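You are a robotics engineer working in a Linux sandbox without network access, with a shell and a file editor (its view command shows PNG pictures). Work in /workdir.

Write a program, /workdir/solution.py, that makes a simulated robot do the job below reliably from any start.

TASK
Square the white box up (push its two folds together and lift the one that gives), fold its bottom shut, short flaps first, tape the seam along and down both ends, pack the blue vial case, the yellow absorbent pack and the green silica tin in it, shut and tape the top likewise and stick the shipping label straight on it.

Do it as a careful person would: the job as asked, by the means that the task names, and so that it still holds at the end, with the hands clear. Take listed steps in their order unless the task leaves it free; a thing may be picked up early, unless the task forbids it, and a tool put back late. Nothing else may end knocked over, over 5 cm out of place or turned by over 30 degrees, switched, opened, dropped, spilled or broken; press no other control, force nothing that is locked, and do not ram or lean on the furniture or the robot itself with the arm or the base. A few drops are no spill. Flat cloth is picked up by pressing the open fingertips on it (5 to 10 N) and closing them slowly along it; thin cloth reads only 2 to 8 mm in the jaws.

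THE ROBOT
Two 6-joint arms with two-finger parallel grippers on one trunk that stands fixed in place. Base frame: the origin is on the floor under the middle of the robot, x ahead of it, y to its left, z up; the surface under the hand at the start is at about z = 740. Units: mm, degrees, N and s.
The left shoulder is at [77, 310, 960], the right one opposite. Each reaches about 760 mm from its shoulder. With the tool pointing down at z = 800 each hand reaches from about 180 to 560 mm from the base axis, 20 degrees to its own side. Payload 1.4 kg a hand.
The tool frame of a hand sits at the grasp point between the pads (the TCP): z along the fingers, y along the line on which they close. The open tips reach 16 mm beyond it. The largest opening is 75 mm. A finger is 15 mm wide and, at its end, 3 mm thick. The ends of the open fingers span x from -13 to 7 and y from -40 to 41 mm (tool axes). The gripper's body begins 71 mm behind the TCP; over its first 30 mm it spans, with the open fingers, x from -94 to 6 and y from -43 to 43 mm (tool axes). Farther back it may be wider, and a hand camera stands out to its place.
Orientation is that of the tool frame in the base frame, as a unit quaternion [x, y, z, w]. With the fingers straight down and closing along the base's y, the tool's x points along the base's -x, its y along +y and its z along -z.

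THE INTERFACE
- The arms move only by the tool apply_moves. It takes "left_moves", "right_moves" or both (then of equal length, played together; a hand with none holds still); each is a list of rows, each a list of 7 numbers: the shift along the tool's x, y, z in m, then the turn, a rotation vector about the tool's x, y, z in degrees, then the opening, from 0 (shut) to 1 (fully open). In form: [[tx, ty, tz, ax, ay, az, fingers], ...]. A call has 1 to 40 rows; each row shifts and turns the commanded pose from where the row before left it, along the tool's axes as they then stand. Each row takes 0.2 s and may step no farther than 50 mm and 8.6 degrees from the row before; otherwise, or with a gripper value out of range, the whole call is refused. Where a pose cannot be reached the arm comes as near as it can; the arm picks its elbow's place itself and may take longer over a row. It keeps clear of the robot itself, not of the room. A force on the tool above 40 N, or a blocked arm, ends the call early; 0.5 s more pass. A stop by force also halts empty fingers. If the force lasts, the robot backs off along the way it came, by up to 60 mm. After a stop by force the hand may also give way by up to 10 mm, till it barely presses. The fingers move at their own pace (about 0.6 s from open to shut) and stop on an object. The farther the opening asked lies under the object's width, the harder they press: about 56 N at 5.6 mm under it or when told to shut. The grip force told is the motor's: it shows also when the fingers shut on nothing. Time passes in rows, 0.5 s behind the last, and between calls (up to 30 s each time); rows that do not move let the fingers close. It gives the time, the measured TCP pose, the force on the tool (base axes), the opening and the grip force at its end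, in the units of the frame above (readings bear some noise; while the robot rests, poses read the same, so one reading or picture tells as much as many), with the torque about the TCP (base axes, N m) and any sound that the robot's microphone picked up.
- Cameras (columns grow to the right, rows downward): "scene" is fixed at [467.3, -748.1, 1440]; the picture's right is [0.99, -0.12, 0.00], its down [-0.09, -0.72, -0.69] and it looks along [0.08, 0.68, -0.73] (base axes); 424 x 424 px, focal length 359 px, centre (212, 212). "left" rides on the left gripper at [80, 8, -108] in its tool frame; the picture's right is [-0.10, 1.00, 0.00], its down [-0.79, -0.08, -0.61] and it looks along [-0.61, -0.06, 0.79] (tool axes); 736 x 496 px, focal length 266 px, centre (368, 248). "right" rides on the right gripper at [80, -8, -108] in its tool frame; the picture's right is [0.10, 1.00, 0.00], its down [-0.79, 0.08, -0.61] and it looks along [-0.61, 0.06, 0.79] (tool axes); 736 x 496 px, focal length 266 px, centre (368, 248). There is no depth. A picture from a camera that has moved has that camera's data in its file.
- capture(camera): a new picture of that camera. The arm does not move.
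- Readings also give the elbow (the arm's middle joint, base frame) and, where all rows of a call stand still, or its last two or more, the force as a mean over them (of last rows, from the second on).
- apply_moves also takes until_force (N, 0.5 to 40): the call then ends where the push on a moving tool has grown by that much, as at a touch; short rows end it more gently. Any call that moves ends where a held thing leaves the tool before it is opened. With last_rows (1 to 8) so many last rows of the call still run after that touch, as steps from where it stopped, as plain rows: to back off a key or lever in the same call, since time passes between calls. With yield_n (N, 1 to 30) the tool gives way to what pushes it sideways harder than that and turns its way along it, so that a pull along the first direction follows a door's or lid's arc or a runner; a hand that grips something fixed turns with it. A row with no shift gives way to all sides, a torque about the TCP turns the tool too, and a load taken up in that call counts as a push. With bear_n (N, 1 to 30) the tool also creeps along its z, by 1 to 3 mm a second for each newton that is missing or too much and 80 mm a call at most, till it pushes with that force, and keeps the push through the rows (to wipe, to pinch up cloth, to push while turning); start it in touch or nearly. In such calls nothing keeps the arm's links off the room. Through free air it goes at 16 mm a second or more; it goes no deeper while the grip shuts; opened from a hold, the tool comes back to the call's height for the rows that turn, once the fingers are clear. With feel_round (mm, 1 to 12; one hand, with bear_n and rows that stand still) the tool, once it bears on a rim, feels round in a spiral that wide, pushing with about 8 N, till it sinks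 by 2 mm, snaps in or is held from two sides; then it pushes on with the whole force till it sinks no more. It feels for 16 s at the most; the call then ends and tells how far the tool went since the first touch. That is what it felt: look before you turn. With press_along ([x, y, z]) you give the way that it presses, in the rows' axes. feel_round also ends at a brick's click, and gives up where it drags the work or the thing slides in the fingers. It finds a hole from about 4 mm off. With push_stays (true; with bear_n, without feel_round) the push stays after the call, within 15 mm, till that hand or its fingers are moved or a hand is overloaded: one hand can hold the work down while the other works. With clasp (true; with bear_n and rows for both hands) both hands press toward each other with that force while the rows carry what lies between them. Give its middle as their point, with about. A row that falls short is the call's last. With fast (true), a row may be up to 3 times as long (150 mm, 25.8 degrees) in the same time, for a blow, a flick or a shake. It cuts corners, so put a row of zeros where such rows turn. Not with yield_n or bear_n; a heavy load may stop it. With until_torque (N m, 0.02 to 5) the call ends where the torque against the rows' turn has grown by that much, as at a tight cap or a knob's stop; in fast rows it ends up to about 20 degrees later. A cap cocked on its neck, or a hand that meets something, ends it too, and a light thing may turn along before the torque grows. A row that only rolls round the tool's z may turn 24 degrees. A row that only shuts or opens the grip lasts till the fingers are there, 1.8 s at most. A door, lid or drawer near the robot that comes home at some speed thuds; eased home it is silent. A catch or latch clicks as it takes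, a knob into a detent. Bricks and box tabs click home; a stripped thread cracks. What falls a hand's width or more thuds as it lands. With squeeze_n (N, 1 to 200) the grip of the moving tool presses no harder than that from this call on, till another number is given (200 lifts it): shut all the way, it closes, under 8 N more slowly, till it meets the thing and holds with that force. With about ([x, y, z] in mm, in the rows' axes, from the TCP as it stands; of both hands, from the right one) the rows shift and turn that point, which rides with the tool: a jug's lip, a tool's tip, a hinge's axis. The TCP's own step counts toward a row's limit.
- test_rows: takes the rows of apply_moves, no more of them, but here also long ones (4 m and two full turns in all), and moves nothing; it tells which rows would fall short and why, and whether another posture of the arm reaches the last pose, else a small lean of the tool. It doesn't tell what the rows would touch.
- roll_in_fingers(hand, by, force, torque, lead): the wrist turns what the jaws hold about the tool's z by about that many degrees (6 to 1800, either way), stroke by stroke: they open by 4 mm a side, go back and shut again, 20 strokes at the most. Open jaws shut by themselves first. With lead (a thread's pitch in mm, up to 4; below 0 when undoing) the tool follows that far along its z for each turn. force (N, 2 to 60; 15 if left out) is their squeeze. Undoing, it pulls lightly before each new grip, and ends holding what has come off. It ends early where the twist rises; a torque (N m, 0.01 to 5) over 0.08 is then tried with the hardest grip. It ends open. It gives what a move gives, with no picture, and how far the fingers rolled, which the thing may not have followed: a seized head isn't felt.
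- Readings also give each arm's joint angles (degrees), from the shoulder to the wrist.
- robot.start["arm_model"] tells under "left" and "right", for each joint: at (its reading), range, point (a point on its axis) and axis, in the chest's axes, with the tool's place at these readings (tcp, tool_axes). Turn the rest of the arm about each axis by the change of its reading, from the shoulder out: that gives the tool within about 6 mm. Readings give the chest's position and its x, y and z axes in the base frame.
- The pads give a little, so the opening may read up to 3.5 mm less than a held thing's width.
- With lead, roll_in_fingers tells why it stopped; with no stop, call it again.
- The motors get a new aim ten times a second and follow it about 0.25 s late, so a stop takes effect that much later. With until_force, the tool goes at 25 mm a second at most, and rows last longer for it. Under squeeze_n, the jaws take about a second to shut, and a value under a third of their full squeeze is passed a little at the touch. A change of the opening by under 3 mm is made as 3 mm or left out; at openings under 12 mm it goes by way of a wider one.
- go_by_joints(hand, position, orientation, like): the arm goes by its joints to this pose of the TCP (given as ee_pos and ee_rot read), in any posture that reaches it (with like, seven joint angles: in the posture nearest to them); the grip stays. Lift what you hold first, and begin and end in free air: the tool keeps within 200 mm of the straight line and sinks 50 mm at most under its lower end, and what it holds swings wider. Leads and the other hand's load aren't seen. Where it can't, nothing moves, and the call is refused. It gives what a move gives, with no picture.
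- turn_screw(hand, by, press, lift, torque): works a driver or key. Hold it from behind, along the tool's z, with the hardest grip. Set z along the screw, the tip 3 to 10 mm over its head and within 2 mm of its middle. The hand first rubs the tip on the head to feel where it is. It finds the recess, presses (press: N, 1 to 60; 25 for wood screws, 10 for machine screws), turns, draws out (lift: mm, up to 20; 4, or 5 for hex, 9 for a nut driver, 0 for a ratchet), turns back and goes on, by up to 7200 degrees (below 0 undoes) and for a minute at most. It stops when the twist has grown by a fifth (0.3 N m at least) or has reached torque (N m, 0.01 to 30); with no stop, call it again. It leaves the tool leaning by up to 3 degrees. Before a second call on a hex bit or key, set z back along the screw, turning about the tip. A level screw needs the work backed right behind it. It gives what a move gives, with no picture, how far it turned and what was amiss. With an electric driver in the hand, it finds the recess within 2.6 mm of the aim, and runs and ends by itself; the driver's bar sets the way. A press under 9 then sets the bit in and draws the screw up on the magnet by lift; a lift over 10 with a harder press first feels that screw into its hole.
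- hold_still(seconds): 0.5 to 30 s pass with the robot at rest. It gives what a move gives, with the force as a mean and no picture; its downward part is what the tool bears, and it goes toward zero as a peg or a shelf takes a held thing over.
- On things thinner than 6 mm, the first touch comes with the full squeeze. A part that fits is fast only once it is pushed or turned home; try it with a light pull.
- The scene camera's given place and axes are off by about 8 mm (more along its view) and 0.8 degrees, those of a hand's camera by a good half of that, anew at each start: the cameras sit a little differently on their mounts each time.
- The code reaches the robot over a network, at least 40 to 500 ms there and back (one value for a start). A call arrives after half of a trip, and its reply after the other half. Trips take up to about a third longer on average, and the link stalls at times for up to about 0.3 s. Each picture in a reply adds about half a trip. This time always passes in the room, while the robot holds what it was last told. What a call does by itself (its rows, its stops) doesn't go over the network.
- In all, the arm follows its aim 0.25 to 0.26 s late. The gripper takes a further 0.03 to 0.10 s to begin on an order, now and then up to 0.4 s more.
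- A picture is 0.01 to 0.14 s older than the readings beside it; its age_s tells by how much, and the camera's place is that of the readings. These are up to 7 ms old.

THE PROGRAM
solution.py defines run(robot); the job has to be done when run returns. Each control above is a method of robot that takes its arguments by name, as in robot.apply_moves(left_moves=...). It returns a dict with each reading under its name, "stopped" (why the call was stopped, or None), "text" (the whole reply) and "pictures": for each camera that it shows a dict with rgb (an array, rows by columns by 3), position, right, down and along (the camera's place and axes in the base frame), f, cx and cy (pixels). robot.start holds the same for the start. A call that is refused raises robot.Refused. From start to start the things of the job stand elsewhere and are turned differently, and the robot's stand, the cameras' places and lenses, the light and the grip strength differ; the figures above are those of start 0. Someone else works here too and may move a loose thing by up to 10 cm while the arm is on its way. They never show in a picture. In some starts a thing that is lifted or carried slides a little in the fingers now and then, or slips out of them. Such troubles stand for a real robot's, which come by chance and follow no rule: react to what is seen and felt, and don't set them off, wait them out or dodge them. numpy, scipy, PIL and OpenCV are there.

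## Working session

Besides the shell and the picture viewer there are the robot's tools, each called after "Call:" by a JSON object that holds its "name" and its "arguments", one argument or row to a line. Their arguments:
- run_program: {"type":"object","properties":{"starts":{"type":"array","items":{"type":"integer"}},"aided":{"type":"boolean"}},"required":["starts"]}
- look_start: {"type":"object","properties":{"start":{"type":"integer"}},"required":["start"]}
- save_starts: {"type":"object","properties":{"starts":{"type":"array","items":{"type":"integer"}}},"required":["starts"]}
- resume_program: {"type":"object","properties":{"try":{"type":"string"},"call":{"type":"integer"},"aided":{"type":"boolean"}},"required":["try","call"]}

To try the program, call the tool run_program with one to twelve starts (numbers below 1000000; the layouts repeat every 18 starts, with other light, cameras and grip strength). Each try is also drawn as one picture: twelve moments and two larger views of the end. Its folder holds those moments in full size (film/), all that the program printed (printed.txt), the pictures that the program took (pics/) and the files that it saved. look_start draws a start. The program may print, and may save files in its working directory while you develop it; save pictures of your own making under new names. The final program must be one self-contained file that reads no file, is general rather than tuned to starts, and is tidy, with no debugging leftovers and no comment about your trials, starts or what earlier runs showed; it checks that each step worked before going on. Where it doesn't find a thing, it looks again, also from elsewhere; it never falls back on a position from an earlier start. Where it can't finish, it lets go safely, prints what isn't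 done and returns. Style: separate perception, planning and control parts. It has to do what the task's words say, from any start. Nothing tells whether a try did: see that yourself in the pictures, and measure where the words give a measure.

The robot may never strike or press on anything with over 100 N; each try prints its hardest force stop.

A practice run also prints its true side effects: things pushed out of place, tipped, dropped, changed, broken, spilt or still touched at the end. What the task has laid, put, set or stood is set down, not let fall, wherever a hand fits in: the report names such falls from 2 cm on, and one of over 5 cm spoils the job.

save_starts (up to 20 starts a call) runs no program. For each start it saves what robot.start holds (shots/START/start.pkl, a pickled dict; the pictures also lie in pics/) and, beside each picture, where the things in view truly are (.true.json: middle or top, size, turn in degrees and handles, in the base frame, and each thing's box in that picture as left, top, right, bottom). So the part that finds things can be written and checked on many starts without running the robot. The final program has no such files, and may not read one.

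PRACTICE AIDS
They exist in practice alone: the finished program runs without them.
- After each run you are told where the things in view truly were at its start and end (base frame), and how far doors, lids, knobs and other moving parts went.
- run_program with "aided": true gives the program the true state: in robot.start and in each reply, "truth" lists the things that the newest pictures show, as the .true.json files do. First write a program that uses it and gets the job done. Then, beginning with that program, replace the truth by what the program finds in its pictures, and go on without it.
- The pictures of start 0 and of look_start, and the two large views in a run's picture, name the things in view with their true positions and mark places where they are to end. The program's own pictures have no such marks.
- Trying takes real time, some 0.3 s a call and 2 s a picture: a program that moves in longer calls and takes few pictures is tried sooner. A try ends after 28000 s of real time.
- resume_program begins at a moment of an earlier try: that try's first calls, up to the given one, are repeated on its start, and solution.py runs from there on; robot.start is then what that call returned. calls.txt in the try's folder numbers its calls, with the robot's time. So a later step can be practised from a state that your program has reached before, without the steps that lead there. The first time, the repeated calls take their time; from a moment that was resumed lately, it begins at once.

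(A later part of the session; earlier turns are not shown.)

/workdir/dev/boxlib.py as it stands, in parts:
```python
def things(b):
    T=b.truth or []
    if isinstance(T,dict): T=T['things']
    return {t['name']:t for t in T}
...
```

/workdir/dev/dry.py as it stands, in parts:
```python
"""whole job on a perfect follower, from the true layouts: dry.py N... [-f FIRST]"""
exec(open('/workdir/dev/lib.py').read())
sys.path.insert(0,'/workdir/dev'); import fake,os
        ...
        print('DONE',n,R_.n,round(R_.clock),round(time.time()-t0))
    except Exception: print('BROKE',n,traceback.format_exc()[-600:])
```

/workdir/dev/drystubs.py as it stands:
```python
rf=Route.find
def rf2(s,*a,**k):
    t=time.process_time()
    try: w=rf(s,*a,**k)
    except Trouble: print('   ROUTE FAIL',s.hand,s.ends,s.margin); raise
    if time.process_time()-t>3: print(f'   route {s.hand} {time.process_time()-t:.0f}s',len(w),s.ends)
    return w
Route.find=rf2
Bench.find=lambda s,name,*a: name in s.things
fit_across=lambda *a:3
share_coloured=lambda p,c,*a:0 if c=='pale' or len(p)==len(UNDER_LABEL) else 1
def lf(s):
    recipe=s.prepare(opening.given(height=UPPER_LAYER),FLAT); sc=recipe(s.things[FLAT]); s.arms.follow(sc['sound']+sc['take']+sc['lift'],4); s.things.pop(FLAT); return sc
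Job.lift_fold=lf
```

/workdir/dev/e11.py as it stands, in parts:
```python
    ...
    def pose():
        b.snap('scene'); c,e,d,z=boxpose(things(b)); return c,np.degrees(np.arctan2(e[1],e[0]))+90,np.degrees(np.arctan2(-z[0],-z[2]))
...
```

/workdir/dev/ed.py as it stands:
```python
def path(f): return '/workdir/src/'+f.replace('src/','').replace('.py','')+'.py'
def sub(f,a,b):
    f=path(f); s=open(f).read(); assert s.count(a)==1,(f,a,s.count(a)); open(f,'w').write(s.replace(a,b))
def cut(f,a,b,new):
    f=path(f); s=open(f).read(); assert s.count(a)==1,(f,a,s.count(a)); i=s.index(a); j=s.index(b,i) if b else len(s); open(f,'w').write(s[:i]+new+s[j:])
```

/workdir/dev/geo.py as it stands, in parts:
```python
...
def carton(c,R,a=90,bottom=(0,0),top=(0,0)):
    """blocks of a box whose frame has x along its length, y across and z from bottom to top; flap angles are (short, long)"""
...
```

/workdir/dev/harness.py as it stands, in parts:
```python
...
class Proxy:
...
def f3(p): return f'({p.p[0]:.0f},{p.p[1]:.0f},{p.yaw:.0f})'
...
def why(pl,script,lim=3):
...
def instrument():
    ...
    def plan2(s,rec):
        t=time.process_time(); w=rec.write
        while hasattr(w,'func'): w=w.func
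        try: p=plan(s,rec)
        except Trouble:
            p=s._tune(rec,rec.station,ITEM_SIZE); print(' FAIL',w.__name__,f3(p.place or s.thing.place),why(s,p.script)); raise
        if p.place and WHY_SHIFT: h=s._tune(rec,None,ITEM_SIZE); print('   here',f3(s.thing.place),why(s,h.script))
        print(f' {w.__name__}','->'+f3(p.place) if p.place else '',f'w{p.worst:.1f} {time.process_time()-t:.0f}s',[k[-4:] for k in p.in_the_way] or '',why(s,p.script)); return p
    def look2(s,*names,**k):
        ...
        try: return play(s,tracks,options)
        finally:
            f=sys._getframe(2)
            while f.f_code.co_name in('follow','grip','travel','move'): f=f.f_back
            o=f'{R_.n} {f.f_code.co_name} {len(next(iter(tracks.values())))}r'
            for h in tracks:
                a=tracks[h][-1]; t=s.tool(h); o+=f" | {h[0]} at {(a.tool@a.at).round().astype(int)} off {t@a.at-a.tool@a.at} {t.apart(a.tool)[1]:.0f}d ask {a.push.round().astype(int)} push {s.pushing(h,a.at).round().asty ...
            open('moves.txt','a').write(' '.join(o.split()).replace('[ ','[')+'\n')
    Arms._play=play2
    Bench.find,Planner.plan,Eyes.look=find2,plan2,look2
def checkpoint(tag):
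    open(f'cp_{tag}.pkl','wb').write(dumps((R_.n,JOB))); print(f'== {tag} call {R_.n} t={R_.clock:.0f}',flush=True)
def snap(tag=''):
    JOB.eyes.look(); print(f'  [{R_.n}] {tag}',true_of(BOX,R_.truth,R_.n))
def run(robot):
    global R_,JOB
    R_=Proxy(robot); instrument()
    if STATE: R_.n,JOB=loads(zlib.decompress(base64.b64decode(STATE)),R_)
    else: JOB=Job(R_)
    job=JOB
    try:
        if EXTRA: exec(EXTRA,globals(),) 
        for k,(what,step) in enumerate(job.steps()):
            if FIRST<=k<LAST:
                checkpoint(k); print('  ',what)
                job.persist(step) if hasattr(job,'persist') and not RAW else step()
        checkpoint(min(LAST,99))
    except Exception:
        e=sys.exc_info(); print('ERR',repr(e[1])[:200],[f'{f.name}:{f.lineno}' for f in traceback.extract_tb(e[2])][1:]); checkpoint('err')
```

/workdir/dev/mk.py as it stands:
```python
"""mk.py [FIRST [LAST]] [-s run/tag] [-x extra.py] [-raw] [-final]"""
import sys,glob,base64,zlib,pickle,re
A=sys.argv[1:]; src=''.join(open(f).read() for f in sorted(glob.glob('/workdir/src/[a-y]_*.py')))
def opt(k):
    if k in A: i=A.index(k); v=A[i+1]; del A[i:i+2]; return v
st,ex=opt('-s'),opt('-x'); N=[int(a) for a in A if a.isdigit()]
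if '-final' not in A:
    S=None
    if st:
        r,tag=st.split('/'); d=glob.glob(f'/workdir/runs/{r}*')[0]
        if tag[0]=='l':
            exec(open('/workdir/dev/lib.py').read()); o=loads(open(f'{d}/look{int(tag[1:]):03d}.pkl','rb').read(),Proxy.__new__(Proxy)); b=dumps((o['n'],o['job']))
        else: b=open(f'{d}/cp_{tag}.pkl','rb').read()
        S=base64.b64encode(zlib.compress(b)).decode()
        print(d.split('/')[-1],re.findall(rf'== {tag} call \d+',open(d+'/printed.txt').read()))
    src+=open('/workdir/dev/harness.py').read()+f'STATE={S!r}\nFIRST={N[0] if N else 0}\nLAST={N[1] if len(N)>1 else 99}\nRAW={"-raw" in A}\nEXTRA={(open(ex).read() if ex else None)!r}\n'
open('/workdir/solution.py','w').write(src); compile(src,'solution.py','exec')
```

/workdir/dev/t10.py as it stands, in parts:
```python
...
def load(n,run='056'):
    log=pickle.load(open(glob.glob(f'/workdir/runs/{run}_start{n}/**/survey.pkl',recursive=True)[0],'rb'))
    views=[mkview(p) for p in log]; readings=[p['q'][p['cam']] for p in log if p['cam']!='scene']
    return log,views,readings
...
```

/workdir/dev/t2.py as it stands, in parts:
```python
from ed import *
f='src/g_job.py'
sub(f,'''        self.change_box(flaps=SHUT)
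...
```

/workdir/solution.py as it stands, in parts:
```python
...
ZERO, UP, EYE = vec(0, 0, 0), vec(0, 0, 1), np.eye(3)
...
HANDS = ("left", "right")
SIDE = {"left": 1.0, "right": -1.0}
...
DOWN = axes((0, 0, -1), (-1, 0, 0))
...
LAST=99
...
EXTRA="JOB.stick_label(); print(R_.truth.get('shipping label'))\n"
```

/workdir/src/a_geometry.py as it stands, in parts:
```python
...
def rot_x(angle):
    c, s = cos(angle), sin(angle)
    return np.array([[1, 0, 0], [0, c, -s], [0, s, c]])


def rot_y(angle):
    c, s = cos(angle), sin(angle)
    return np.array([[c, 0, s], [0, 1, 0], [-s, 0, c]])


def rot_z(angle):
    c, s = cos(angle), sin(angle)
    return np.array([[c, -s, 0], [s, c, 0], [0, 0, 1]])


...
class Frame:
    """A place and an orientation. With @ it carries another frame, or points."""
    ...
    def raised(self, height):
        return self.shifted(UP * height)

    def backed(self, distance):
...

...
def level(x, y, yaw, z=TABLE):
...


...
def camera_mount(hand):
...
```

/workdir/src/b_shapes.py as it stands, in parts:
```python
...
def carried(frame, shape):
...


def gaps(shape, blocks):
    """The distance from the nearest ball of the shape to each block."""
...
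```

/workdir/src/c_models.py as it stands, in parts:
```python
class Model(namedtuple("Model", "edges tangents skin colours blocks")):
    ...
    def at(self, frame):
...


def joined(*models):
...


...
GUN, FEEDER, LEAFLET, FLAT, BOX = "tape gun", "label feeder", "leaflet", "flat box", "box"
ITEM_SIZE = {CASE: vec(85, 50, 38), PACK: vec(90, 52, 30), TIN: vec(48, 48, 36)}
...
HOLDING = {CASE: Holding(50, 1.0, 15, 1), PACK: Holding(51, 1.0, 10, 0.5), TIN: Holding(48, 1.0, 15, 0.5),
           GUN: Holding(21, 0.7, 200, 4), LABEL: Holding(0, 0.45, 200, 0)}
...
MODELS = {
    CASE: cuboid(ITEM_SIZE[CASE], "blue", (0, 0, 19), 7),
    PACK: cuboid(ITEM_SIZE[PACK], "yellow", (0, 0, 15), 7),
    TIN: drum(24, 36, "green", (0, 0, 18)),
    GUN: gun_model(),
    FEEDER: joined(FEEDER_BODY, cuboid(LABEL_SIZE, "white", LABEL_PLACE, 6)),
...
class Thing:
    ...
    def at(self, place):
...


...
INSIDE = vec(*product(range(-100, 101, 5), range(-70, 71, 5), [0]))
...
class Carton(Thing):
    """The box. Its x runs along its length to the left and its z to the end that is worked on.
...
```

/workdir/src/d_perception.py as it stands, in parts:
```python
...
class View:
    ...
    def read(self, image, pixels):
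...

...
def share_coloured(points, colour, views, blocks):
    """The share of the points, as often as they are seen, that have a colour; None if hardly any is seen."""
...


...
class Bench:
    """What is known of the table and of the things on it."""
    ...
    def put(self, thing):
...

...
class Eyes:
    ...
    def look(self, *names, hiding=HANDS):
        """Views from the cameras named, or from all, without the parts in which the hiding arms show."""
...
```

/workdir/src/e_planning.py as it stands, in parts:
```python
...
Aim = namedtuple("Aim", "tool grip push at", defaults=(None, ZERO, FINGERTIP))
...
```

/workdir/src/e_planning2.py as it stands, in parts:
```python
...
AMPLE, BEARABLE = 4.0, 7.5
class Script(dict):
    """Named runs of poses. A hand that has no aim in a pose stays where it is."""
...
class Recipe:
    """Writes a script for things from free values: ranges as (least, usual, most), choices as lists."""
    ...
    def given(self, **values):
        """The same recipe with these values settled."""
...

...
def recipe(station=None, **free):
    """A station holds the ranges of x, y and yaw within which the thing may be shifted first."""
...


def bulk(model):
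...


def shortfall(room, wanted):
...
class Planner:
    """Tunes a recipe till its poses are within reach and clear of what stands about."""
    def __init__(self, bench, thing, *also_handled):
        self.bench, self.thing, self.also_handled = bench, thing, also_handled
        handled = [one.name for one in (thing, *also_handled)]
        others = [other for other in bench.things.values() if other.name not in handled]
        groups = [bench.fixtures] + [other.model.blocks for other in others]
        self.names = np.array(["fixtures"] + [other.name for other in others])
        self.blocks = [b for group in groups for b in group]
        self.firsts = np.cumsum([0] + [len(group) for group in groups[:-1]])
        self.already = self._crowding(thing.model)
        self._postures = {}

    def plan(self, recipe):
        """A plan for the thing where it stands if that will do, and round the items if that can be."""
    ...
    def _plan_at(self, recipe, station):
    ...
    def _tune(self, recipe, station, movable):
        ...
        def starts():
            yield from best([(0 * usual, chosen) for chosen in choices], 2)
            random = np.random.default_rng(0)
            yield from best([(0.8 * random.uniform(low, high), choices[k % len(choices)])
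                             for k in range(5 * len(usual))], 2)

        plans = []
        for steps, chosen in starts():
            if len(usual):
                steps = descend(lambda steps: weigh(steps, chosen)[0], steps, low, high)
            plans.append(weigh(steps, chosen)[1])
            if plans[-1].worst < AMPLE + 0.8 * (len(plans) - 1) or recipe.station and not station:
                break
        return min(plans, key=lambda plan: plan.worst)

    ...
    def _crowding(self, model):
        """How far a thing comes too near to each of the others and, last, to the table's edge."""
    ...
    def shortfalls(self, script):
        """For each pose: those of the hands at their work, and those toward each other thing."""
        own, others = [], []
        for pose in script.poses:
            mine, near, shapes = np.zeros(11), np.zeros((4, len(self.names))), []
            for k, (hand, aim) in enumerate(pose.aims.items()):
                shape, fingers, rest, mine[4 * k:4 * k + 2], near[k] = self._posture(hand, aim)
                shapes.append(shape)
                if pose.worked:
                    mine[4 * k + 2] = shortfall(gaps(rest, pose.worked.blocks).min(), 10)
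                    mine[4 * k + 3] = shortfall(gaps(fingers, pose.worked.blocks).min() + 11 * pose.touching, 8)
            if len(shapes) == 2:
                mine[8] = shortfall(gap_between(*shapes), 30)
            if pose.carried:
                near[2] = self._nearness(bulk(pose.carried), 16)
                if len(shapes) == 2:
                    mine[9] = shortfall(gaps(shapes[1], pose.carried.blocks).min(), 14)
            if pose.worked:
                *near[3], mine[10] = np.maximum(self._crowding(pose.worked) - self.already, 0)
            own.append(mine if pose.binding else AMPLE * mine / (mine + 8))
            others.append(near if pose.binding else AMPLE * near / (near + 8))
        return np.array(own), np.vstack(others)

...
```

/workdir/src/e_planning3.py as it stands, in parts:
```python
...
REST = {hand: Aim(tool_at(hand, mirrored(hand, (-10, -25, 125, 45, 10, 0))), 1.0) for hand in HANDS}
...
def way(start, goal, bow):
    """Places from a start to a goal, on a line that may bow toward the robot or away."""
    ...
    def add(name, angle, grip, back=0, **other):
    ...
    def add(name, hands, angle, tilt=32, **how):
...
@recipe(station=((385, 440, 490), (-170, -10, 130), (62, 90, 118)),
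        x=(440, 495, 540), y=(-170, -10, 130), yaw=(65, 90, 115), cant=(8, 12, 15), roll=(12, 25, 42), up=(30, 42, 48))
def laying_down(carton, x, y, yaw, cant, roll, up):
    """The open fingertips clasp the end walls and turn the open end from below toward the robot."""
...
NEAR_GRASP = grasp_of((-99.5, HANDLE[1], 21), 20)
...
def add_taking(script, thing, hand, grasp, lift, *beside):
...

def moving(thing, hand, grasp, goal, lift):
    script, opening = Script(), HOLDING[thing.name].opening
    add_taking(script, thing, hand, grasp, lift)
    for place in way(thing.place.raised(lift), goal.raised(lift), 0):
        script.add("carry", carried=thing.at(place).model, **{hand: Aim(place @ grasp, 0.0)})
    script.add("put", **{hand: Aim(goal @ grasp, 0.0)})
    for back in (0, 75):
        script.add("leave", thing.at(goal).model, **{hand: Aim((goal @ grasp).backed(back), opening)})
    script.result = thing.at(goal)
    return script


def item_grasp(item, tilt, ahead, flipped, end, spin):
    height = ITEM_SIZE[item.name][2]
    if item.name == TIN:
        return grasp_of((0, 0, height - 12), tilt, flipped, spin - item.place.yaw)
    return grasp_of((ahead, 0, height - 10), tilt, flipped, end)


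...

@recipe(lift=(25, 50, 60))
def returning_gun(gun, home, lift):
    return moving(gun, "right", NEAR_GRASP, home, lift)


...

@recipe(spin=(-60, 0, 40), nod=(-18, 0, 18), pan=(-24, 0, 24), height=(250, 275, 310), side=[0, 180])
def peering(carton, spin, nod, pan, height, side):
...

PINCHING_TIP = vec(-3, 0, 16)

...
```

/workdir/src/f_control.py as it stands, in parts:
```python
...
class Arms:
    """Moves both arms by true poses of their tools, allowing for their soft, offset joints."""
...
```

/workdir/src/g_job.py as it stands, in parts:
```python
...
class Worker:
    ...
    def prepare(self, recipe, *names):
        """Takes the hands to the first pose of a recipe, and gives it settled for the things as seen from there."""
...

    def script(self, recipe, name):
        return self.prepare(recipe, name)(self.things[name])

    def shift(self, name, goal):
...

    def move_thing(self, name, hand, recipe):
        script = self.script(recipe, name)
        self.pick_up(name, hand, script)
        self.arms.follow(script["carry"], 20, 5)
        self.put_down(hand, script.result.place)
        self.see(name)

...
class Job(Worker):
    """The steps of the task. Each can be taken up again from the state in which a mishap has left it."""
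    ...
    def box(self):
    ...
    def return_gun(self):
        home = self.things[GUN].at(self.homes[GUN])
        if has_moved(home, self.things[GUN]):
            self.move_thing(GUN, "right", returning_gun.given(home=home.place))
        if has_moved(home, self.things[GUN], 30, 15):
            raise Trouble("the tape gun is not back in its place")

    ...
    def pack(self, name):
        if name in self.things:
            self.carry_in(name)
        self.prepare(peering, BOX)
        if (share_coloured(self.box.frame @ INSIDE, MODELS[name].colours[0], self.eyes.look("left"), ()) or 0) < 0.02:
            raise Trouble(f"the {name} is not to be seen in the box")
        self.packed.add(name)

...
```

```bash
cd /workdir && export OMP_NUM_THREADS=1; cat > dev/t.py <<'E'
from ed import *
cut('e_planning3.py','@recipe(spin=(-60, 0, 40)','PINCHING_TIP =','''@recipe(spin=(-50, 0, 50), nod=(-18, 0, 18), pan=(-24, 0, 24), height=(250, 275, 310), hand=list(HANDS))
def peering(carton, spin, nod, pan, height, hand):
    """A hand's camera looks down into the open box."""
    script, R = Script(), rot_z(spin + 90 - 90 * SIDE[hand]) @ rot_x(nod) @ rot_y(pan) @ DOWN
    tool = Frame(carton.frame @ (UP * height), R) @ camera_mount(hand).inverse
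    script.add("ready", carton.solid, False, **{**REST, hand: Aim(tool, 1.0)})
    return script


''')
sub('g_job.py','''        self.prepare(peering, BOX)
        if (share_coloured(self.box.frame @ INSIDE, MODELS[name].colours[0], self.eyes.look("left"), ()) or 0) < 0.02:
''','''        view = self.eyes.look(self.prepare(peering, BOX).values["hand"])
        if (share_coloured(self.box.frame @ INSIDE, MODELS[name].colours[0], view, ()) or 0) < 0.02:
''')
E
PYTHONPATH=dev python dev/t.py; cat > dev/t.py <<'E'
exec(open('/workdir/dev/lib.py').read())
b=Bench(); b.near,b.right,b.left,T=pickle.load(open(f'/workdir/dev/bench14.pkl','rb')); print(b.near,b.right,b.left,T)
for k,v in T.items():
    if k not in ITEM_SIZE and k!=FLAT: b.put(Thing(k,level(*v)))
b.put(Thing(GUN,level(520,-420,62)))
for f in ((412,-12,91),(360,100,60),(480,-170,125),(480,150,90),(380,-150,70)):
    b.put(Carton(BOX,level(*f),bottom_shut=True)); pl=Planner(b,b.things[BOX]); p=pl._plan_at(peering,None); v=p.values
    print(f,f'{p.worst:.1f}',v['hand'],why(pl,p.script))
b.put(Carton(BOX,level(495,-141,131),tip=180,bottom_shut=True)); pl=Planner(b,b.things[BOX])
for x,y,yaw in ((360,-20,90),(380,-80,90),(400,-60,105),(560,-100,75),(520,-170,75),(480,-190,80),(620,-40,90)):
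    r=Recipe(laying_down.write,{**laying_down.free,'x':(x-60,x,x+60),'y':(y-70,y,y+70),'yaw':(yaw-25,yaw,yaw+25),'cant':(8,12,25)},((370,440,520),(-200,y,130),(62,yaw,118)))
    p=pl._tune(r,r.station,ITEM_SIZE); print(f'{p.worst:.1f}',f3(p.place),{k:round(float(x)) for k,x in p.values.items()},why(pl,p.script),flush=True)
E
python dev/t.py
```

```text
270 -615 635 {'flat box': (np.float64(468.5103639868856), np.float64(-111.04581784057783), np.float64(7.311724352408891)), 'blue vial case': (np.float64(513.4253601638321), np.float64(348.77297352463194), np.float64(24.950630035820456)), 'yellow absorbent pack': (np.float64(352.92561193045583), np.float64(206.73892910442126), np.float64(-89.59158945408304)), 'green silica tin': (np.float64(320.8534571480552), np.float64(-314.51291243526924), np.float64(-0.9207739799915398)), 'tape gun': (np.float64(613.5338781173184), np.float64(-447.63502967274536), np.float64(-5.829969975985029)), 'label feeder': (np.float64(472.9763193027054), np.float64(179.5418423904973), np.float64(-8.574417471060285)), 'leaflet': (np.float64(656.7852571336093), np.float64(22.996464979426374), np.float64(7.86299558670108))}
(412, -12, 91) 0.1 right 
(360, 100, 60) 0.1 left 
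(480, -170, 125) 0.0 right 
(480, 150, 90) 0.0 left 
(380, -150, 70) 0.0 right 
3.3 (424,-20,88) {'x': 390, 'y': -12, 'yaw': 90, 'cant': 15, 'roll': 29, 'up': 45} xtures/0@then13=3
3.3 (503,-183,69) {'x': 395, 'y': -13, 'yaw': 90, 'cant': 25, 'roll': 28, 'up': 48} xtures/1@then13=3
3.3 (465,-129,78) {'x': 395, 'y': -13, 'yaw': 90, 'cant': 25, 'roll': 29, 'up': 48} xtures/1@then13=3
5.8 (520,-198,76) {'x': 501, 'y': -121, 'yaw': 82, 'cant': 25, 'roll': 12, 'up': 48} marg2@leave12=5 feeder/0@leave12=6
5.4 (520,-146,82) {'x': 512, 'y': -100, 'yaw': 83, 'cant': 25, 'roll': 12, 'up': 48} marg1@leave12=4 marg2@leave12=4 feeder/0@leave12=5
9.4 (520,-134,83) {'x': 447, 'y': -176, 'yaw': 78, 'cant': 25, 'roll': 17, 'up': 44} marg1@then19=3 marg2@leave12=9 xtures/1@then13=3 feeder/0@leave12=9
15.5 (507,-109,84) {'x': 560, 'y': -19, 'yaw': 89, 'cant': 19, 'roll': 12, 'up': 30} marg1@leave12=13 marg2@leave12=15 feeder/0@ready0=10
```

```bash
cd /workdir && export OMP_NUM_THREADS=1; cat > dev/t.py <<'E'
from ed import *
sub('e_planning3.py','x=(440, 495, 540), y=(-170, -10, 130), yaw=(65, 90, 115), cant','x=(365, 480, 540), y=(-170, -10, 130), yaw=(65, 90, 115), cant')
E
PYTHONPATH=dev python dev/t.py; sed -i 's/traceback.format_exc()\[-600:\]/traceback.format_exc()[-300:]/' dev/dry.py; (python dev/dry.py 1 8 > /tmp/d1.txt 2>&1 &  python dev/dry.py 14 13 > /tmp/d2.txt 2>&1; wait); grep -vE "^==|w[0-4]\.. [0-9]+s|   here" /tmp/d1.txt /tmp/d2.txt -h | cut -c1-200
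```

```text
START 1
 packing ->(480,150,125) w5.0 3s  marg1@above3=5 body1@leave7=5 edge@ready0=4
 packing  w5.0 2s  marg1@above3=5 body1@lower5=5
DONE 1 257 896 77
START 8
DONE 8 252 882 85
START 14
 FAIL laying_down (402,-25,88) marg2@leave12=3 xtures/1@then13=3 feeder/0@leave10=8
BROKE 14 m
    plan = Planner(self.bench, *(self.things[one] for one in (name, *also))).plan(recipe)
  File "<string>", line 76, in plan2
  File "/workdir/src/e_planning2.py", line 102, in plan
    raise NoRoom(f"there is no room to work on the {self.thing.name}")
NoRoom: there is no room to work on the box

START 13
 folding_short  w5.1 1s  arms@fold8=5
 folding_short  w5.1 1s  arms@fold8=5
 FAIL returning_gun (520,-406,62) box/0@put7=13
BROKE 13  plan = Planner(self.bench, *(self.things[one] for one in (name, *also))).plan(recipe)
  File "<string>", line 76, in plan2
  File "/workdir/src/e_planning2.py", line 102, in plan
    raise NoRoom(f"there is no room to work on the {self.thing.name}")
NoRoom: there is no room to work on the tape gun
```

```bash
cd /workdir && export OMP_NUM_THREADS=1; cat > dev/t.py <<'E'
from ed import *
cut('e_planning3.py','def moving(thing','def item_grasp','''def moving(thing, hand, grasp, goal, lift, *beside):
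    script, near = Script(), joined(*beside) if beside else None
    add_taking(script, thing, hand, grasp, lift, *beside)
    for place in way(thing.place.raised(lift), goal.raised(lift), 0):
        script.add("carry", near, False, thing.at(place).model, **{hand: Aim(place @ grasp, 0.0)})
    for back in (0, 75):
        script.add("leave", near, False, **{hand: Aim((goal @ grasp).backed(back), HOLDING[thing.name].opening)})
    script.result = thing.at(goal)
    return script


''')
sub('e_planning3.py','''@recipe(lift=(25, 50, 60))
def returning_gun(gun, home, lift):
    return moving(gun, "right", NEAR_GRASP, home, lift)
''','''@recipe(station=((400, 480, 560), (-170, -40, 130), (85, 120, 150)), lift=(25, 50, 60))
def returning_gun(carton, gun, home, lift):
    return moving(gun, "right", NEAR_GRASP, home, lift, carton.solid)
''')
sub('e_planning2.py','''                if len(shapes) == 2:
                    mine[9] = shortfall(gaps(shapes[1], pose.carried.blocks).min(), 14)
''','''                if len(shapes) == 2:
                    mine[9] = shortfall(gaps(shapes[1], pose.carried.blocks).min(), 14)
                elif pose.worked and not pose.touching:
                    mine[9] = shortfall(gaps(bulk(pose.carried), pose.worked.blocks).min(), 25)
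''')
sub('e_planning2.py','self.already = self._crowding(thing.model)','self.already = np.max([self._crowding(one.model) for one in (thing, *also_handled)], axis=0)')
sub('e_planning2.py','''                             for k in range(5 * len(usual))], 2)
''','''                             for k in range(5 * len(usual))], 8)
''')
sub('e_planning2.py','''            if plans[-1].worst < AMPLE + 0.8 * (len(plans) - 1) or recipe.station and not station:
''','''            good_enough = min(AMPLE + 0.8 * (len(plans) - 1), BEARABLE - 0.5)
            if min(plan.worst for plan in plans) < good_enough or recipe.station and not station:
''')
sub('g_job.py','''    def script(self, recipe, name):
        return self.prepare(recipe, name)(self.things[name])
''','''    def script(self, recipe, *names):
        return self.prepare(recipe, *names)(*(self.things[name] for name in names))
''')
sub('g_job.py','''    def move_thing(self, name, hand, recipe):
        script = self.script(recipe, name)
''','''    def move_thing(self, name, hand, recipe, *beside):
        script = self.script(recipe, *beside, name)
''')
sub('g_job.py','returning_gun.given(home=home.place))','returning_gun.given(home=home.place), BOX)')
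E
PYTHONPATH=dev python dev/t.py; (python dev/dry.py 13 > /tmp/d1.txt 2>&1 &  python dev/dry.py 14 > /tmp/d2.txt 2>&1; wait); grep -vE "^==|w[0-4]\.. [0-9]s|   here" /tmp/d1.txt /tmp/d2.txt -h | cut -c1-200
```

```text
START 13
 opening ->(465,23,8) w3.0 12s  
 folding_short  w5.1 1s  arms@fold8=5
 folding_short  w5.1 1s  arms@fold8=5
DONE 13 257 900 96
START 14
 standing_up ->(535,-170,101) w4.5 25s [' tin'] fing1@take2=4 marg2@ready0=5 fing2@take2=4
 standing_up ->(535,-170,101) w4.0 15s  marg2@ready0=4 xtures/0@ready0=3
 standing_up  w4.0 10s  marg2@ready0=4 xtures/0@ready0=3
 laying_down ->(420,-20,88) w3.3 14s  xtures/1@then13=3
 FAIL packing (394,-18,125) feeder/0@take1=10
DONE 14 277 936 151
```

```bash
cd /workdir && export OMP_NUM_THREADS=1; python - <<'E'
s=open('dev/harness.py').read()
s=s.replace('''    R_=Proxy(robot); instrument()
''','''    R_=Proxy(robot); instrument()
    import builtins
    def say(*a,**k):
        t=' '.join(map(str,a)); open('log.txt','a').write(t+'\\n')
        if EXTRA or t.startswith(('A try','ERR',' FAIL','Giving','END')): builtins.print((f'[{R_.n}] ' if not EXTRA else '')+t[:230],flush=True)
    globals()['print']=say
''')
s=s.replace('''        checkpoint(min(LAST,99))
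''','''        checkpoint(min(LAST,99)); print('END',f'cpu {time.process_time():.0f}')
''')
s=s.replace('''    Arms._play=play2
''','''    Arms._play=play2
    rec=Job.recover
    def rec2(s): checkpoint(f'r{R_.n}'); return rec(s)
    Job.recover=rec2
''')
open('dev/harness.py','w').write(s)
s=open('dev/mk.py').read()
s=s.replace("open(d+'/printed.txt').read()","open(glob.glob(d+'/log.txt')[0] if glob.glob(d+'/log.txt') else d+'/printed.txt').read()")
open('dev/mk.py','w').write(s)
E
python dev/mk.py
```

```text
(no output)
```

Call:
{"name": "run_program", "arguments": {
  "starts": [0,1,2,3],
  "aided": true
}}

```text
start 0: the program did not end by itself; ended at 48 s after 29 calls; force stops 0; side effects: none; picture: runs/090_start0/film.png
truly, at the start (base frame, mm): white box middle [494.0, -88.0, 742.0], turned -62.0 degrees; blue vial case middle [515.0, 113.0, 759.0], turned 126.0 degrees; white box inside top [455.0, -109.0, 818.0], turned -62.0 degrees; yellow absorbent pack middle [463.0, 281.0, 755.0], turned 157.0 degrees; green silica tin middle [442.0, -369.0, 758.0], turned -77.0 degrees; shipping label middle [638.0, 187.0, 815.0], turned -85.0 degrees; white box front bottom flap middle [416.0, -130.0, 742.0], turned to 0.0 degrees (shut 90.0, open 0.0); white box left bottom flap middle [402.0, -97.0, 748.0], turned to 0.0 degrees (shut 90.0, open 0.0); white box back bottom flap middle [487.0, -262.0, 751.0], turned to 0.0 degrees (shut 90.0, open 0.0); white box left wall middle [477.0, -57.0, 748.0], turned to 2.0 degrees (shut 90.0, open 0.0); white box back wall middle [565.0, -220.0, 751.0], turned to 178.0 degrees (shut 90.0, open 0.0); white box left top flap middle [552.0, -17.0, 748.0], turned to 0.0 degrees (shut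 90.0, open 0.0); white box front top flap middle [572.0, -46.0, 742.0], turned to 0.0 degrees (shut 90.0, open 0.0); white box back top flap middle [643.0, -178.0, 751.0], turned to 0.0 degrees (shut 90.0, open 0.0)
truly, at the end (base frame, mm): white box middle [494.0, -88.0, 742.0], turned -62.0 degrees; blue vial case middle [515.0, 113.0, 759.0], turned 126.0 degrees; white box inside top [455.0, -109.0, 818.0], turned -62.0 degrees; yellow absorbent pack middle [463.0, 281.0, 755.0], turned 157.0 degrees; green silica tin middle [442.0, -369.0, 758.0], turned -77.0 degrees; shipping label middle [638.0, 187.0, 815.0], turned -85.0 degrees; white box front bottom flap middle [416.0, -130.0, 742.0], turned to 0.0 degrees (shut 90.0, open 0.0); white box left bottom flap middle [402.0, -97.0, 748.0], turned to 0.0 degrees (shut 90.0, open 0.0); white box back bottom flap middle [487.0, -262.0, 751.0], turned to 0.0 degrees (shut 90.0, open 0.0); white box right bottom flap middle [507.0, -291.0, 744.0], turned to -0.0 degrees (shut 90.0, open 0.0); white box left wall middle [477.0, -57.0, 748.0], turned to 2.0 degrees (shut 90.0, open 0.0); white box back wall middle [565.0, -220.0, 751.0], turned to 178.0 degrees (shut 90.0, open 0.0); white box left top flap middle [552.0, -17.0, 748.0], turned to 0.0 degrees (shut 90.0, open 0.0); white box front top flap middle [572.0, -46.0, 742.0], turned to 0.0 degrees (shut 90.0, open 0.0); white box back top flap middle [643.0, -178.0, 751.0], turned to 0.0 degrees (shut 90.0, open 0.0); label feeder middle [664.0, 189.0, 777.0], turned -85.0 degrees
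truly, parts that move: white box front bottom flap turns from 90 (shut) to 0 (open) degrees: 0 at the start, 0 to 0 on the way, 0 at the end; white box left bottom flap turns from 90 (shut) to 0 (open) degrees: 0 at the start, 0 to 0 on the way, 0 at the end; white box back bottom flap turns from 90 (shut) to 0 (open) degrees: 0 at the start, 0 to 0 on the way, 0 at the end; white box left wall turns from 90 (shut) to 0 (open) degrees: 2 at the start, 2 to 2 on the way, 2 at the end; white box back wall turns from 90 (shut) to 0 (open) degrees: 178 at the start, 178 to 178 on the way, 178 at the end; white box left top flap turns from 90 (shut) to 0 (open) degrees: 0 at the start, 0 to 0 on the way, 0 at the end; white box front top flap turns from 90 (shut) to 0 (open) degrees: 0 at the start, 0 to 0 on the way, 0 at the end; white box back top flap turns from 90 (shut) to 0 (open) degrees: 0 at the start, 0 to 0 on the way, 0 at the end

start 1: the program ran to its end; ended at 1365 s after 500 calls; force stops 0; side effects: none; picture: runs/090_start1/film.png
truly, at the start (base frame, mm): white box middle [521.0, 4.0, 742.0], turned -98.0 degrees; blue vial case middle [455.0, 375.0, 759.0], turned 42.0 degrees; white box inside top [477.0, 10.0, 818.0], turned -98.0 degrees; yellow absorbent pack middle [450.0, 214.0, 755.0], turned -142.0 degrees; green silica tin middle [444.0, -349.0, 758.0], turned -124.0 degrees; shipping label middle [738.0, 274.0, 815.0], turned -89.0 degrees; white box back bottom flap middle [413.0, -132.0, 751.0], turned to 0.0 degrees (shut 90.0, open 0.0); white box right bottom flap middle [412.0, -168.0, 744.0], turned to -0.0 degrees (shut 90.0, open 0.0); white box front bottom flap middle [433.0, 16.0, 742.0],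 turned to 0.0 degrees (shut 90.0, open 0.0); white box left bottom flap middle [442.0, 51.0, 748.0], turned to 0.0 degrees (shut 90.0, open 0.0); white box back wall middle [501.0, -144.0, 751.0], turned to 178.0 degrees (shut 90.0, open 0.0); white box right wall middle [496.0, -179.0, 744.0], turned to 2.0 degrees (shut 90.0, open 0.0); white box left wall middle [526.0, 39.0, 748.0], turned to 2.0 degrees (shut 90.0, open 0.0); white box back top flap middle [589.0, -156.0, 751.0], turned to 0.0 degrees (shut 90.0, open 0.0); white box right top flap middle [580.0, -191.0, 744.0], turned to -0.0 degrees (shut 90.0, open 0.0); white box front top flap middle [609.0, -8.0, 742.0], turned to 0.0 degrees (shut 90.0, open 0.0)
truly, at the end (base frame, mm): white box middle [560.0, -107.0, 792.0], turned -51.0 degrees; shipping label middle [477.0, -175.0, 845.0], turned -141.0 degrees; white box back top flap middle [472.0, -183.0, 843.0], turned to 90.3 degrees (shut 90.0, open 0.0); white box back wall middle [443.0, -207.0, 792.0], turned to 91.1 degrees (shut 90.0, open 0.0); white box left top flap middle [455.0, -100.0, 839.0], turned to 90.0 degrees (shut 90.0, open 0.0); white box left wall middle [430.0, -71.0, 792.0], turned to 88.9 degrees (shut 90.0, open 0.0); white box front top flap middle [530.0, -132.0, 843.0], turned to 90.3 degrees (shut 90.0, open 0.0); white box right top flap middle [548.0, -214.0, 839.0], turned to 90.0 degrees (shut 90.0, open 0.0); white box back bottom flap middle [472.0, -183.0, 742.0], turned to 90.0 degrees (shut 90.0, open 0.0); white box right wall middle [572.0, -243.0, 792.0], turned to 88.9 degrees (shut 90.0, open 0.0)
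truly, parts that move: white box back bottom flap turns from 90 (shut) to 0 (open) degrees: 0 at the start, -0.5 to 90.4 on the way, 90 at the end; white box right bottom flap turns from 90 (shut) to 0 (open) degrees: -0 at the start, -0.8 to 134 on the way, 89.7 at the end; white box front bottom flap turns from 90 (shut) to 0 (open) degrees: 0 at the start, -0.6 to 90.4 on the way, 90 at the end; white box left bottom flap turns from 90 (shut) to 0 (open) degrees: 0 at the start, -0.8 to 149.5 on the way, 89.7 at the end; white box back wall turns from 90 (shut) to 0 (open) degrees: 178 at the start, 66.8 to 178 on the way, 91.1 at the end; white box right wall turns from 90 (shut) to 0 (open) degrees: 2 at the start, 2 to 113.2 on the way, 88.9 at the end; white box left wall turns from 90 (shut) to 0 (open) degrees: 2 at the start, 2 to 113.2 on the way, 88.9 at the end; white box back top flap turns from 90 (shut) to 0 (open) degrees: 0 at the start, 0 to 90.5 on the way, 90.3 at the end
[500] END cpu 222

start 2: the program did not end by itself; ended at 50 s after 29 calls; force stops 0; side effects: none; picture: runs/090_start2/film.png
truly, at the start (base frame, mm): white box middle [479.0, -13.0, 742.0], turned -67.0 degrees; blue vial case middle [423.0, 171.0, 759.0], turned 1.0 degrees; white box inside top [437.0, -30.0, 818.0], turned -67.0 degrees; yellow absorbent pack middle [462.0, 286.0, 755.0], turned 118.0 degrees; green silica tin middle [464.0, -350.0, 758.0], turned -80.0 degrees; shipping label middle [583.0, 311.0, 815.0], turned -76.0 degrees; white box front bottom flap middle [397.0, -47.0, 742.0], turned to 0.0 degrees (shut 90.0, open 0.0); white box left bottom flap middle [387.0, -13.0, 748.0], turned to 0.0 degrees (shut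 90.0, open 0.0); white box back bottom flap middle [454.0, -185.0, 751.0], turned to 0.0 degrees (shut 90.0, open 0.0); white box right bottom flap middle [471.0, -216.0, 744.0], turned to -0.0 degrees (shut 90.0, open 0.0); white box left wall middle [465.0, 20.0, 748.0], turned to 2.0 degrees (shut 90.0, open 0.0); white box back wall middle [536.0, -151.0, 751.0], turned to 178.0 degrees (shut 90.0, open 0.0); white box right wall middle [550.0, -184.0, 744.0], turned to 2.0 degrees (shut 90.0, open 0.0); white box left top flap middle [544.0, 52.0, 748.0], turned to 0.0 degrees (shut 90.0, open 0.0); white box front top flap middle [561.0, 21.0, 742.0], turned to 0.0 degrees (shut 90.0, open 0.0); white box back top flap middle [618.0, -117.0, 751.0], turned to 0.0 degrees (shut 90.0, open 0.0)
truly, at the end (base frame, mm): white box middle [479.0, -13.0, 742.0], turned -67.0 degrees; blue vial case middle [423.0, 171.0, 759.0], turned 1.0 degrees; white box inside top [437.0, -30.0, 818.0], turned -67.0 degrees; yellow absorbent pack middle [462.0, 286.0, 755.0], turned 118.0 degrees; green silica tin middle [464.0, -350.0, 758.0], turned -80.0 degrees; shipping label middle [583.0, 311.0, 815.0], turned -76.0 degrees; white box back bottom flap middle [454.0, -185.0, 751.0], turned to 0.0 degrees (shut 90.0, open 0.0); white box right bottom flap middle [471.0, -216.0, 744.0], turned to -0.0 degrees (shut 90.0, open 0.0); white box front bottom flap middle [397.0, -47.0, 742.0], turned to 0.0 degrees (shut 90.0, open 0.0); white box left bottom flap middle [387.0, -13.0, 748.0], turned to 0.0 degrees (shut 90.0, open 0.0); white box back wall middle [536.0, -151.0, 751.0], turned to 178.0 degrees (shut 90.0, open 0.0); white box right wall middle [550.0, -184.0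, 744.0], turned to 2.0 degrees (shut 90.0, open 0.0); white box left wall middle [465.0, 20.0, 748.0], turned to 2.0 degrees (shut 90.0, open 0.0); white box left top flap middle [544.0, 52.0, 748.0], turned to 0.0 degrees (shut 90.0, open 0.0); label feeder middle [609.0, 317.0, 777.0], turned -76.0 degrees; white box back top flap middle [618.0, -117.0, 751.0], turned to 0.0 degrees (shut 90.0, open 0.0)
truly, parts that move: white box front bottom flap turns from 90 (shut) to 0 (open) degrees: 0 at the start, 0 to 0 on the way, 0 at the end; white box left bottom flap turns from 90 (shut) to 0 (open) degrees: 0 at the start, 0 to 0 on the way, 0 at the end; white box back bottom flap turns from 90 (shut) to 0 (open) degrees: 0 at the start, 0 to 0 on the way, 0 at the end; white box right bottom flap turns from 90 (shut) to 0 (open) degrees: -0 at the start, -0 to -0 on the way, -0 at the end; white box left wall turns from 90 (shut) to 0 (open) degrees: 2 at the start, 2 to 2 on the way, 2 at the end; white box back wall turns from 90 (shut) to 0 (open) degrees: 178 at the start, 178 to 178 on the way, 178 at the end; white box right wall turns from 90 (shut) to 0 (open) degrees: 2 at the start, 2 to 2 on the way, 2 at the end; white box left top flap turns from 90 (shut) to 0 (open) degrees: 0 at the start, 0 to 0 on the way, 0 at the end

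start 3: the program ran to its end; ended at 354 s after 168 calls; force stops 0; side effects: none; picture: runs/090_start3/film.png
truly, at the start (base frame, mm): white box middle [479.0, 126.0, 742.0], turned -80.0 degrees; blue vial case middle [466.0, 339.0, 759.0], turned 81.0 degrees; white box inside top [435.0, 118.0, 818.0], turned -80.0 degrees; yellow absorbent pack middle [543.0, 507.0, 755.0], turned -157.0 degrees; green silica tin middle [482.0, -202.0, 758.0], turned -80.0 degrees; shipping label middle [663.0, 347.0, 815.0], turned -121.0 degrees; white box back bottom flap middle [418.0, -37.0, 751.0], turned to 0.0 degrees (shut 90.0, open 0.0); white box front bottom flap middle [391.0, 111.0, 742.0], turned to 0.0 degrees (shut 90.0, open 0.0); white box left bottom flap middle [389.0, 146.0, 748.0], turned to 0.0 degrees (shut 90.0, open 0.0); white box back wall middle [505.0, -21.0, 751.0], turned to 178.0 degrees (shut 90.0, open 0.0); white box left wall middle [473.0, 161.0, 748.0], turned to 2.0 degrees (shut 90.0, open 0.0); white box left top flap middle [556.0, 176.0, 748.0], turned to 0.0 degrees (shut 90.0, open 0.0); white box back top flap middle [593.0, -5.0, 751.0], turned to 0.0 degrees (shut 90.0, open 0.0); white box front top flap middle [566.0, 142.0, 742.0], turned to 0.0 degrees (shut 90.0, open 0.0); label feeder middle [685.0, 333.0, 777.0], turned -121.0 degrees
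truly, at the end (base frame, mm): white box middle [363.0, 2.0, 862.0], turned -89.0 degrees; blue vial case middle [399.0, 455.0, 759.0], turned 81.0 degrees; white box inside top [439.0, 4.0, 909.0], turned -89.0 degrees; yellow absorbent pack middle [543.0, 507.0, 755.0], turned -157.0 degrees; green silica tin middle [449.0, -424.0, 758.0], turned -79.0 degrees; shipping label middle [663.0, 347.0, 815.0], turned -121.0 degrees; white box left bottom flap middle [435.0, 75.0, 915.0], turned to 83.5 degrees (shut 90.0, open 0.0); white box right bottom flap middle [442.0, -73.0, 910.0], turned to 91.1 degrees (shut 90.0, open 0.0); white box right wall middle [443.0, -111.0, 864.0], turned to 87.4 degrees (shut 90.0, open 0.0); white box left wall middle [437.0, 113.0, 864.0], turned to 87.4 degrees (shut 90.0, open 0.0); white box front bottom flap middle [361.0, 2.0, 951.0], turned to 0.2 degrees (shut 90.0, open 0.0); white box right top flap middle [445.0, -111.0, 780.0], turned to 0.0 degrees (shut 90.0, open 0.0); white box left top flap middle [440.0, 112.0, 780.0], turned to 1.0 degrees (shut 90.0, open 0.0); white box back bottom flap middle [515.0, 0.0, 955.0], turned to 0.0 degrees (shut 90.0, open 0.0); white box front top flap middle [365.0, 2.0, 774.0], turned to -1.5 degrees (shut 90.0, open 0.0); white box back wall middle [517.0, 0.0, 866.0], turned to 92.6 degrees (shut 90.0, open 0.0)
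truly, parts that move: white box back bottom flap turns from 90 (shut) to 0 (open) degrees: 0 at the start, 0 to 0 on the way, 0 at the end; white box front bottom flap turns from 90 (shut) to 0 (open) degrees: 0 at the start, 0 to 0.2 on the way, 0.2 at the end; white box left bottom flap turns from 90 (shut) to 0 (open) degrees: 0 at the start, -0.8 to 147.2 on the way, 83.5 at the end; white box back wall turns from 90 (shut) to 0 (open) degrees: 178 at the start, 66.7 to 178 on the way, 92.6 at the end; white box left wall turns from 90 (shut) to 0 (open) degrees: 2 at the start, 2 to 113.3 on the way, 87.4 at the end; white box left top flap turns from 90 (shut) to 0 (open) degrees: 0 at the start, -0.1 to 1 on the way, 1 at the end; white box back top flap turns from 90 (shut) to 0 (open) degrees: 0 at the start, 0 to 0.4 on the way, 0.4 at the end; white box front top flap turns from 90 (shut) to 0 (open) degrees: 0 at the start, -1.5 to 0 on the way, -1.5 at the end
[128]  FAIL parking_gun (732,-289,20) marg1@lift2=26 xtures/0@take1=4
[128] A try failed, as there is no room to work on the tape gun.
[138]  FAIL parking_gun (732,-289,20) marg1@lift2=26 xtures/0@take1=4
[138] A try failed, as there is no room to work on the tape gun.
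[148]  FAIL parking_gun (732,-289,20) marg1@lift2=26 xtures/0@take1=4
[148] A try failed, as there is no room to work on the tape gun.
[158]  FAIL parking_gun (732,-289,20) marg1@lift2=26 xtures/0@take1=4
[158] A try failed, as there is no room to work on the tape gun.
[168]  FAIL parking_gun (732,-289,20) marg1@lift2=26 xtures/0@take1=4
[168] A try failed, as there is no room to work on the tape gun.
[168] ERR Trouble('5 tries in a row failed') ['persist:2352']
```

```bash
cd /workdir; for s in 0 2; do echo "--- $s"; ls -la --time-style=full-iso runs/090_start$s | cut -c24-; tail -5 runs/090_start$s/printed.txt; cat runs/090_start$s/log.txt; tail -3 runs/090_start$s/calls.txt | cut -c1-200; done; ls -la --time-style=full-iso runs/090_start1 | grep -E "cp_|film" | cut -c24-; free -m; nproc
```

```text
--- 0

ent    4096 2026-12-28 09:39:41.548615759 +0000 .
ent    4096 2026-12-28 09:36:03.856606577 +0000 ..
ent     554 1970-01-01 00:00:00.000000000 +0000 calls.txt
ent    5389 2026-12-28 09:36:04.720606613 +0000 cp_0.pkl
ent    4096 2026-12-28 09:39:41.416615753 +0000 film
ent 1042226 1970-01-01 00:00:00.000000000 +0000 film.png
ent      35 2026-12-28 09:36:04.721379054 +0000 log.txt
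ent    1526 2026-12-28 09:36:51.560608589 +0000 moves.txt
ent    4096 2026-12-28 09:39:36.108615529 +0000 pics
ent       0 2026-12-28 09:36:04.154067168 +0000 printed.txt
ent  128271 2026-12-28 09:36:03.858905127 +0000 solution.py
== 0 call 0 t=0
   find the things
27 47.4 s capture
28 47.5 s capture
29 47.6 s capture
--- 2

ent    4096 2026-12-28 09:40:31.888617882 +0000 .
ent    4096 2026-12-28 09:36:03.856606577 +0000 ..
ent     554 1970-01-01 00:00:00.000000000 +0000 calls.txt
ent    5391 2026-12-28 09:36:03.364481124 +0000 cp_0.pkl
ent    4096 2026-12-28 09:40:31.692617874 +0000 film
ent 1084858 1970-01-01 00:00:00.000000000 +0000 film.png
ent      35 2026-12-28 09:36:03.364658544 +0000 log.txt
ent    1522 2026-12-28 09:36:52.168608614 +0000 moves.txt
ent    4096 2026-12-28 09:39:36.112615529 +0000 pics
ent       0 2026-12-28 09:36:02.900547852 +0000 printed.txt
ent  128271 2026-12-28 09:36:02.563853421 +0000 solution.py
== 0 call 0 t=0
   find the things
27 49.1 s capture
28 49.3 s capture
29 49.4 s capture
ent    5381 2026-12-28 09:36:03.331374930 +0000 cp_0.pkl
ent    5448 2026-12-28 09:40:30.616617828 +0000 cp_1.pkl
ent    5820 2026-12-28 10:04:07.203058858 +0000 cp_10.pkl
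ent    5712 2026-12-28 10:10:40.744694176 +0000 cp_11.pkl
ent    5713 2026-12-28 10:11:15.404110001 +0000 cp_12.pkl
ent    5726 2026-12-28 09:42:19.287995325 +0000 cp_2.pkl
ent    5878 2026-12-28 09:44:33.312447547 +0000 cp_3.pkl
ent    5857 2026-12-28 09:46:10.320632156 +0000 cp_4.pkl
ent    5896 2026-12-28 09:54:14.500105784 +0000 cp_5.pkl
ent    6043 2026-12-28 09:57:30.643854377 +0000 cp_6.pkl
ent    6039 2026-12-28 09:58:34.950564123 +0000 cp_7.pkl
ent    5857 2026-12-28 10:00:19.319223203 +0000 cp_8.pkl
ent    5863 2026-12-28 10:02:15.351296495 +0000 cp_9.pkl
ent    5848 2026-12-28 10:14:02.698765959 +0000 cp_99.pkl
ent    4096 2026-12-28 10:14:35.872704094 +0000 film
ent 1155451 1970-01-01 00:00:00.000000000 +0000 film.png
               total        used        free      shared  buff/cache   available
Mem:            3984         292        3782          13          67        3692
Swap:              0           0           0
2
```

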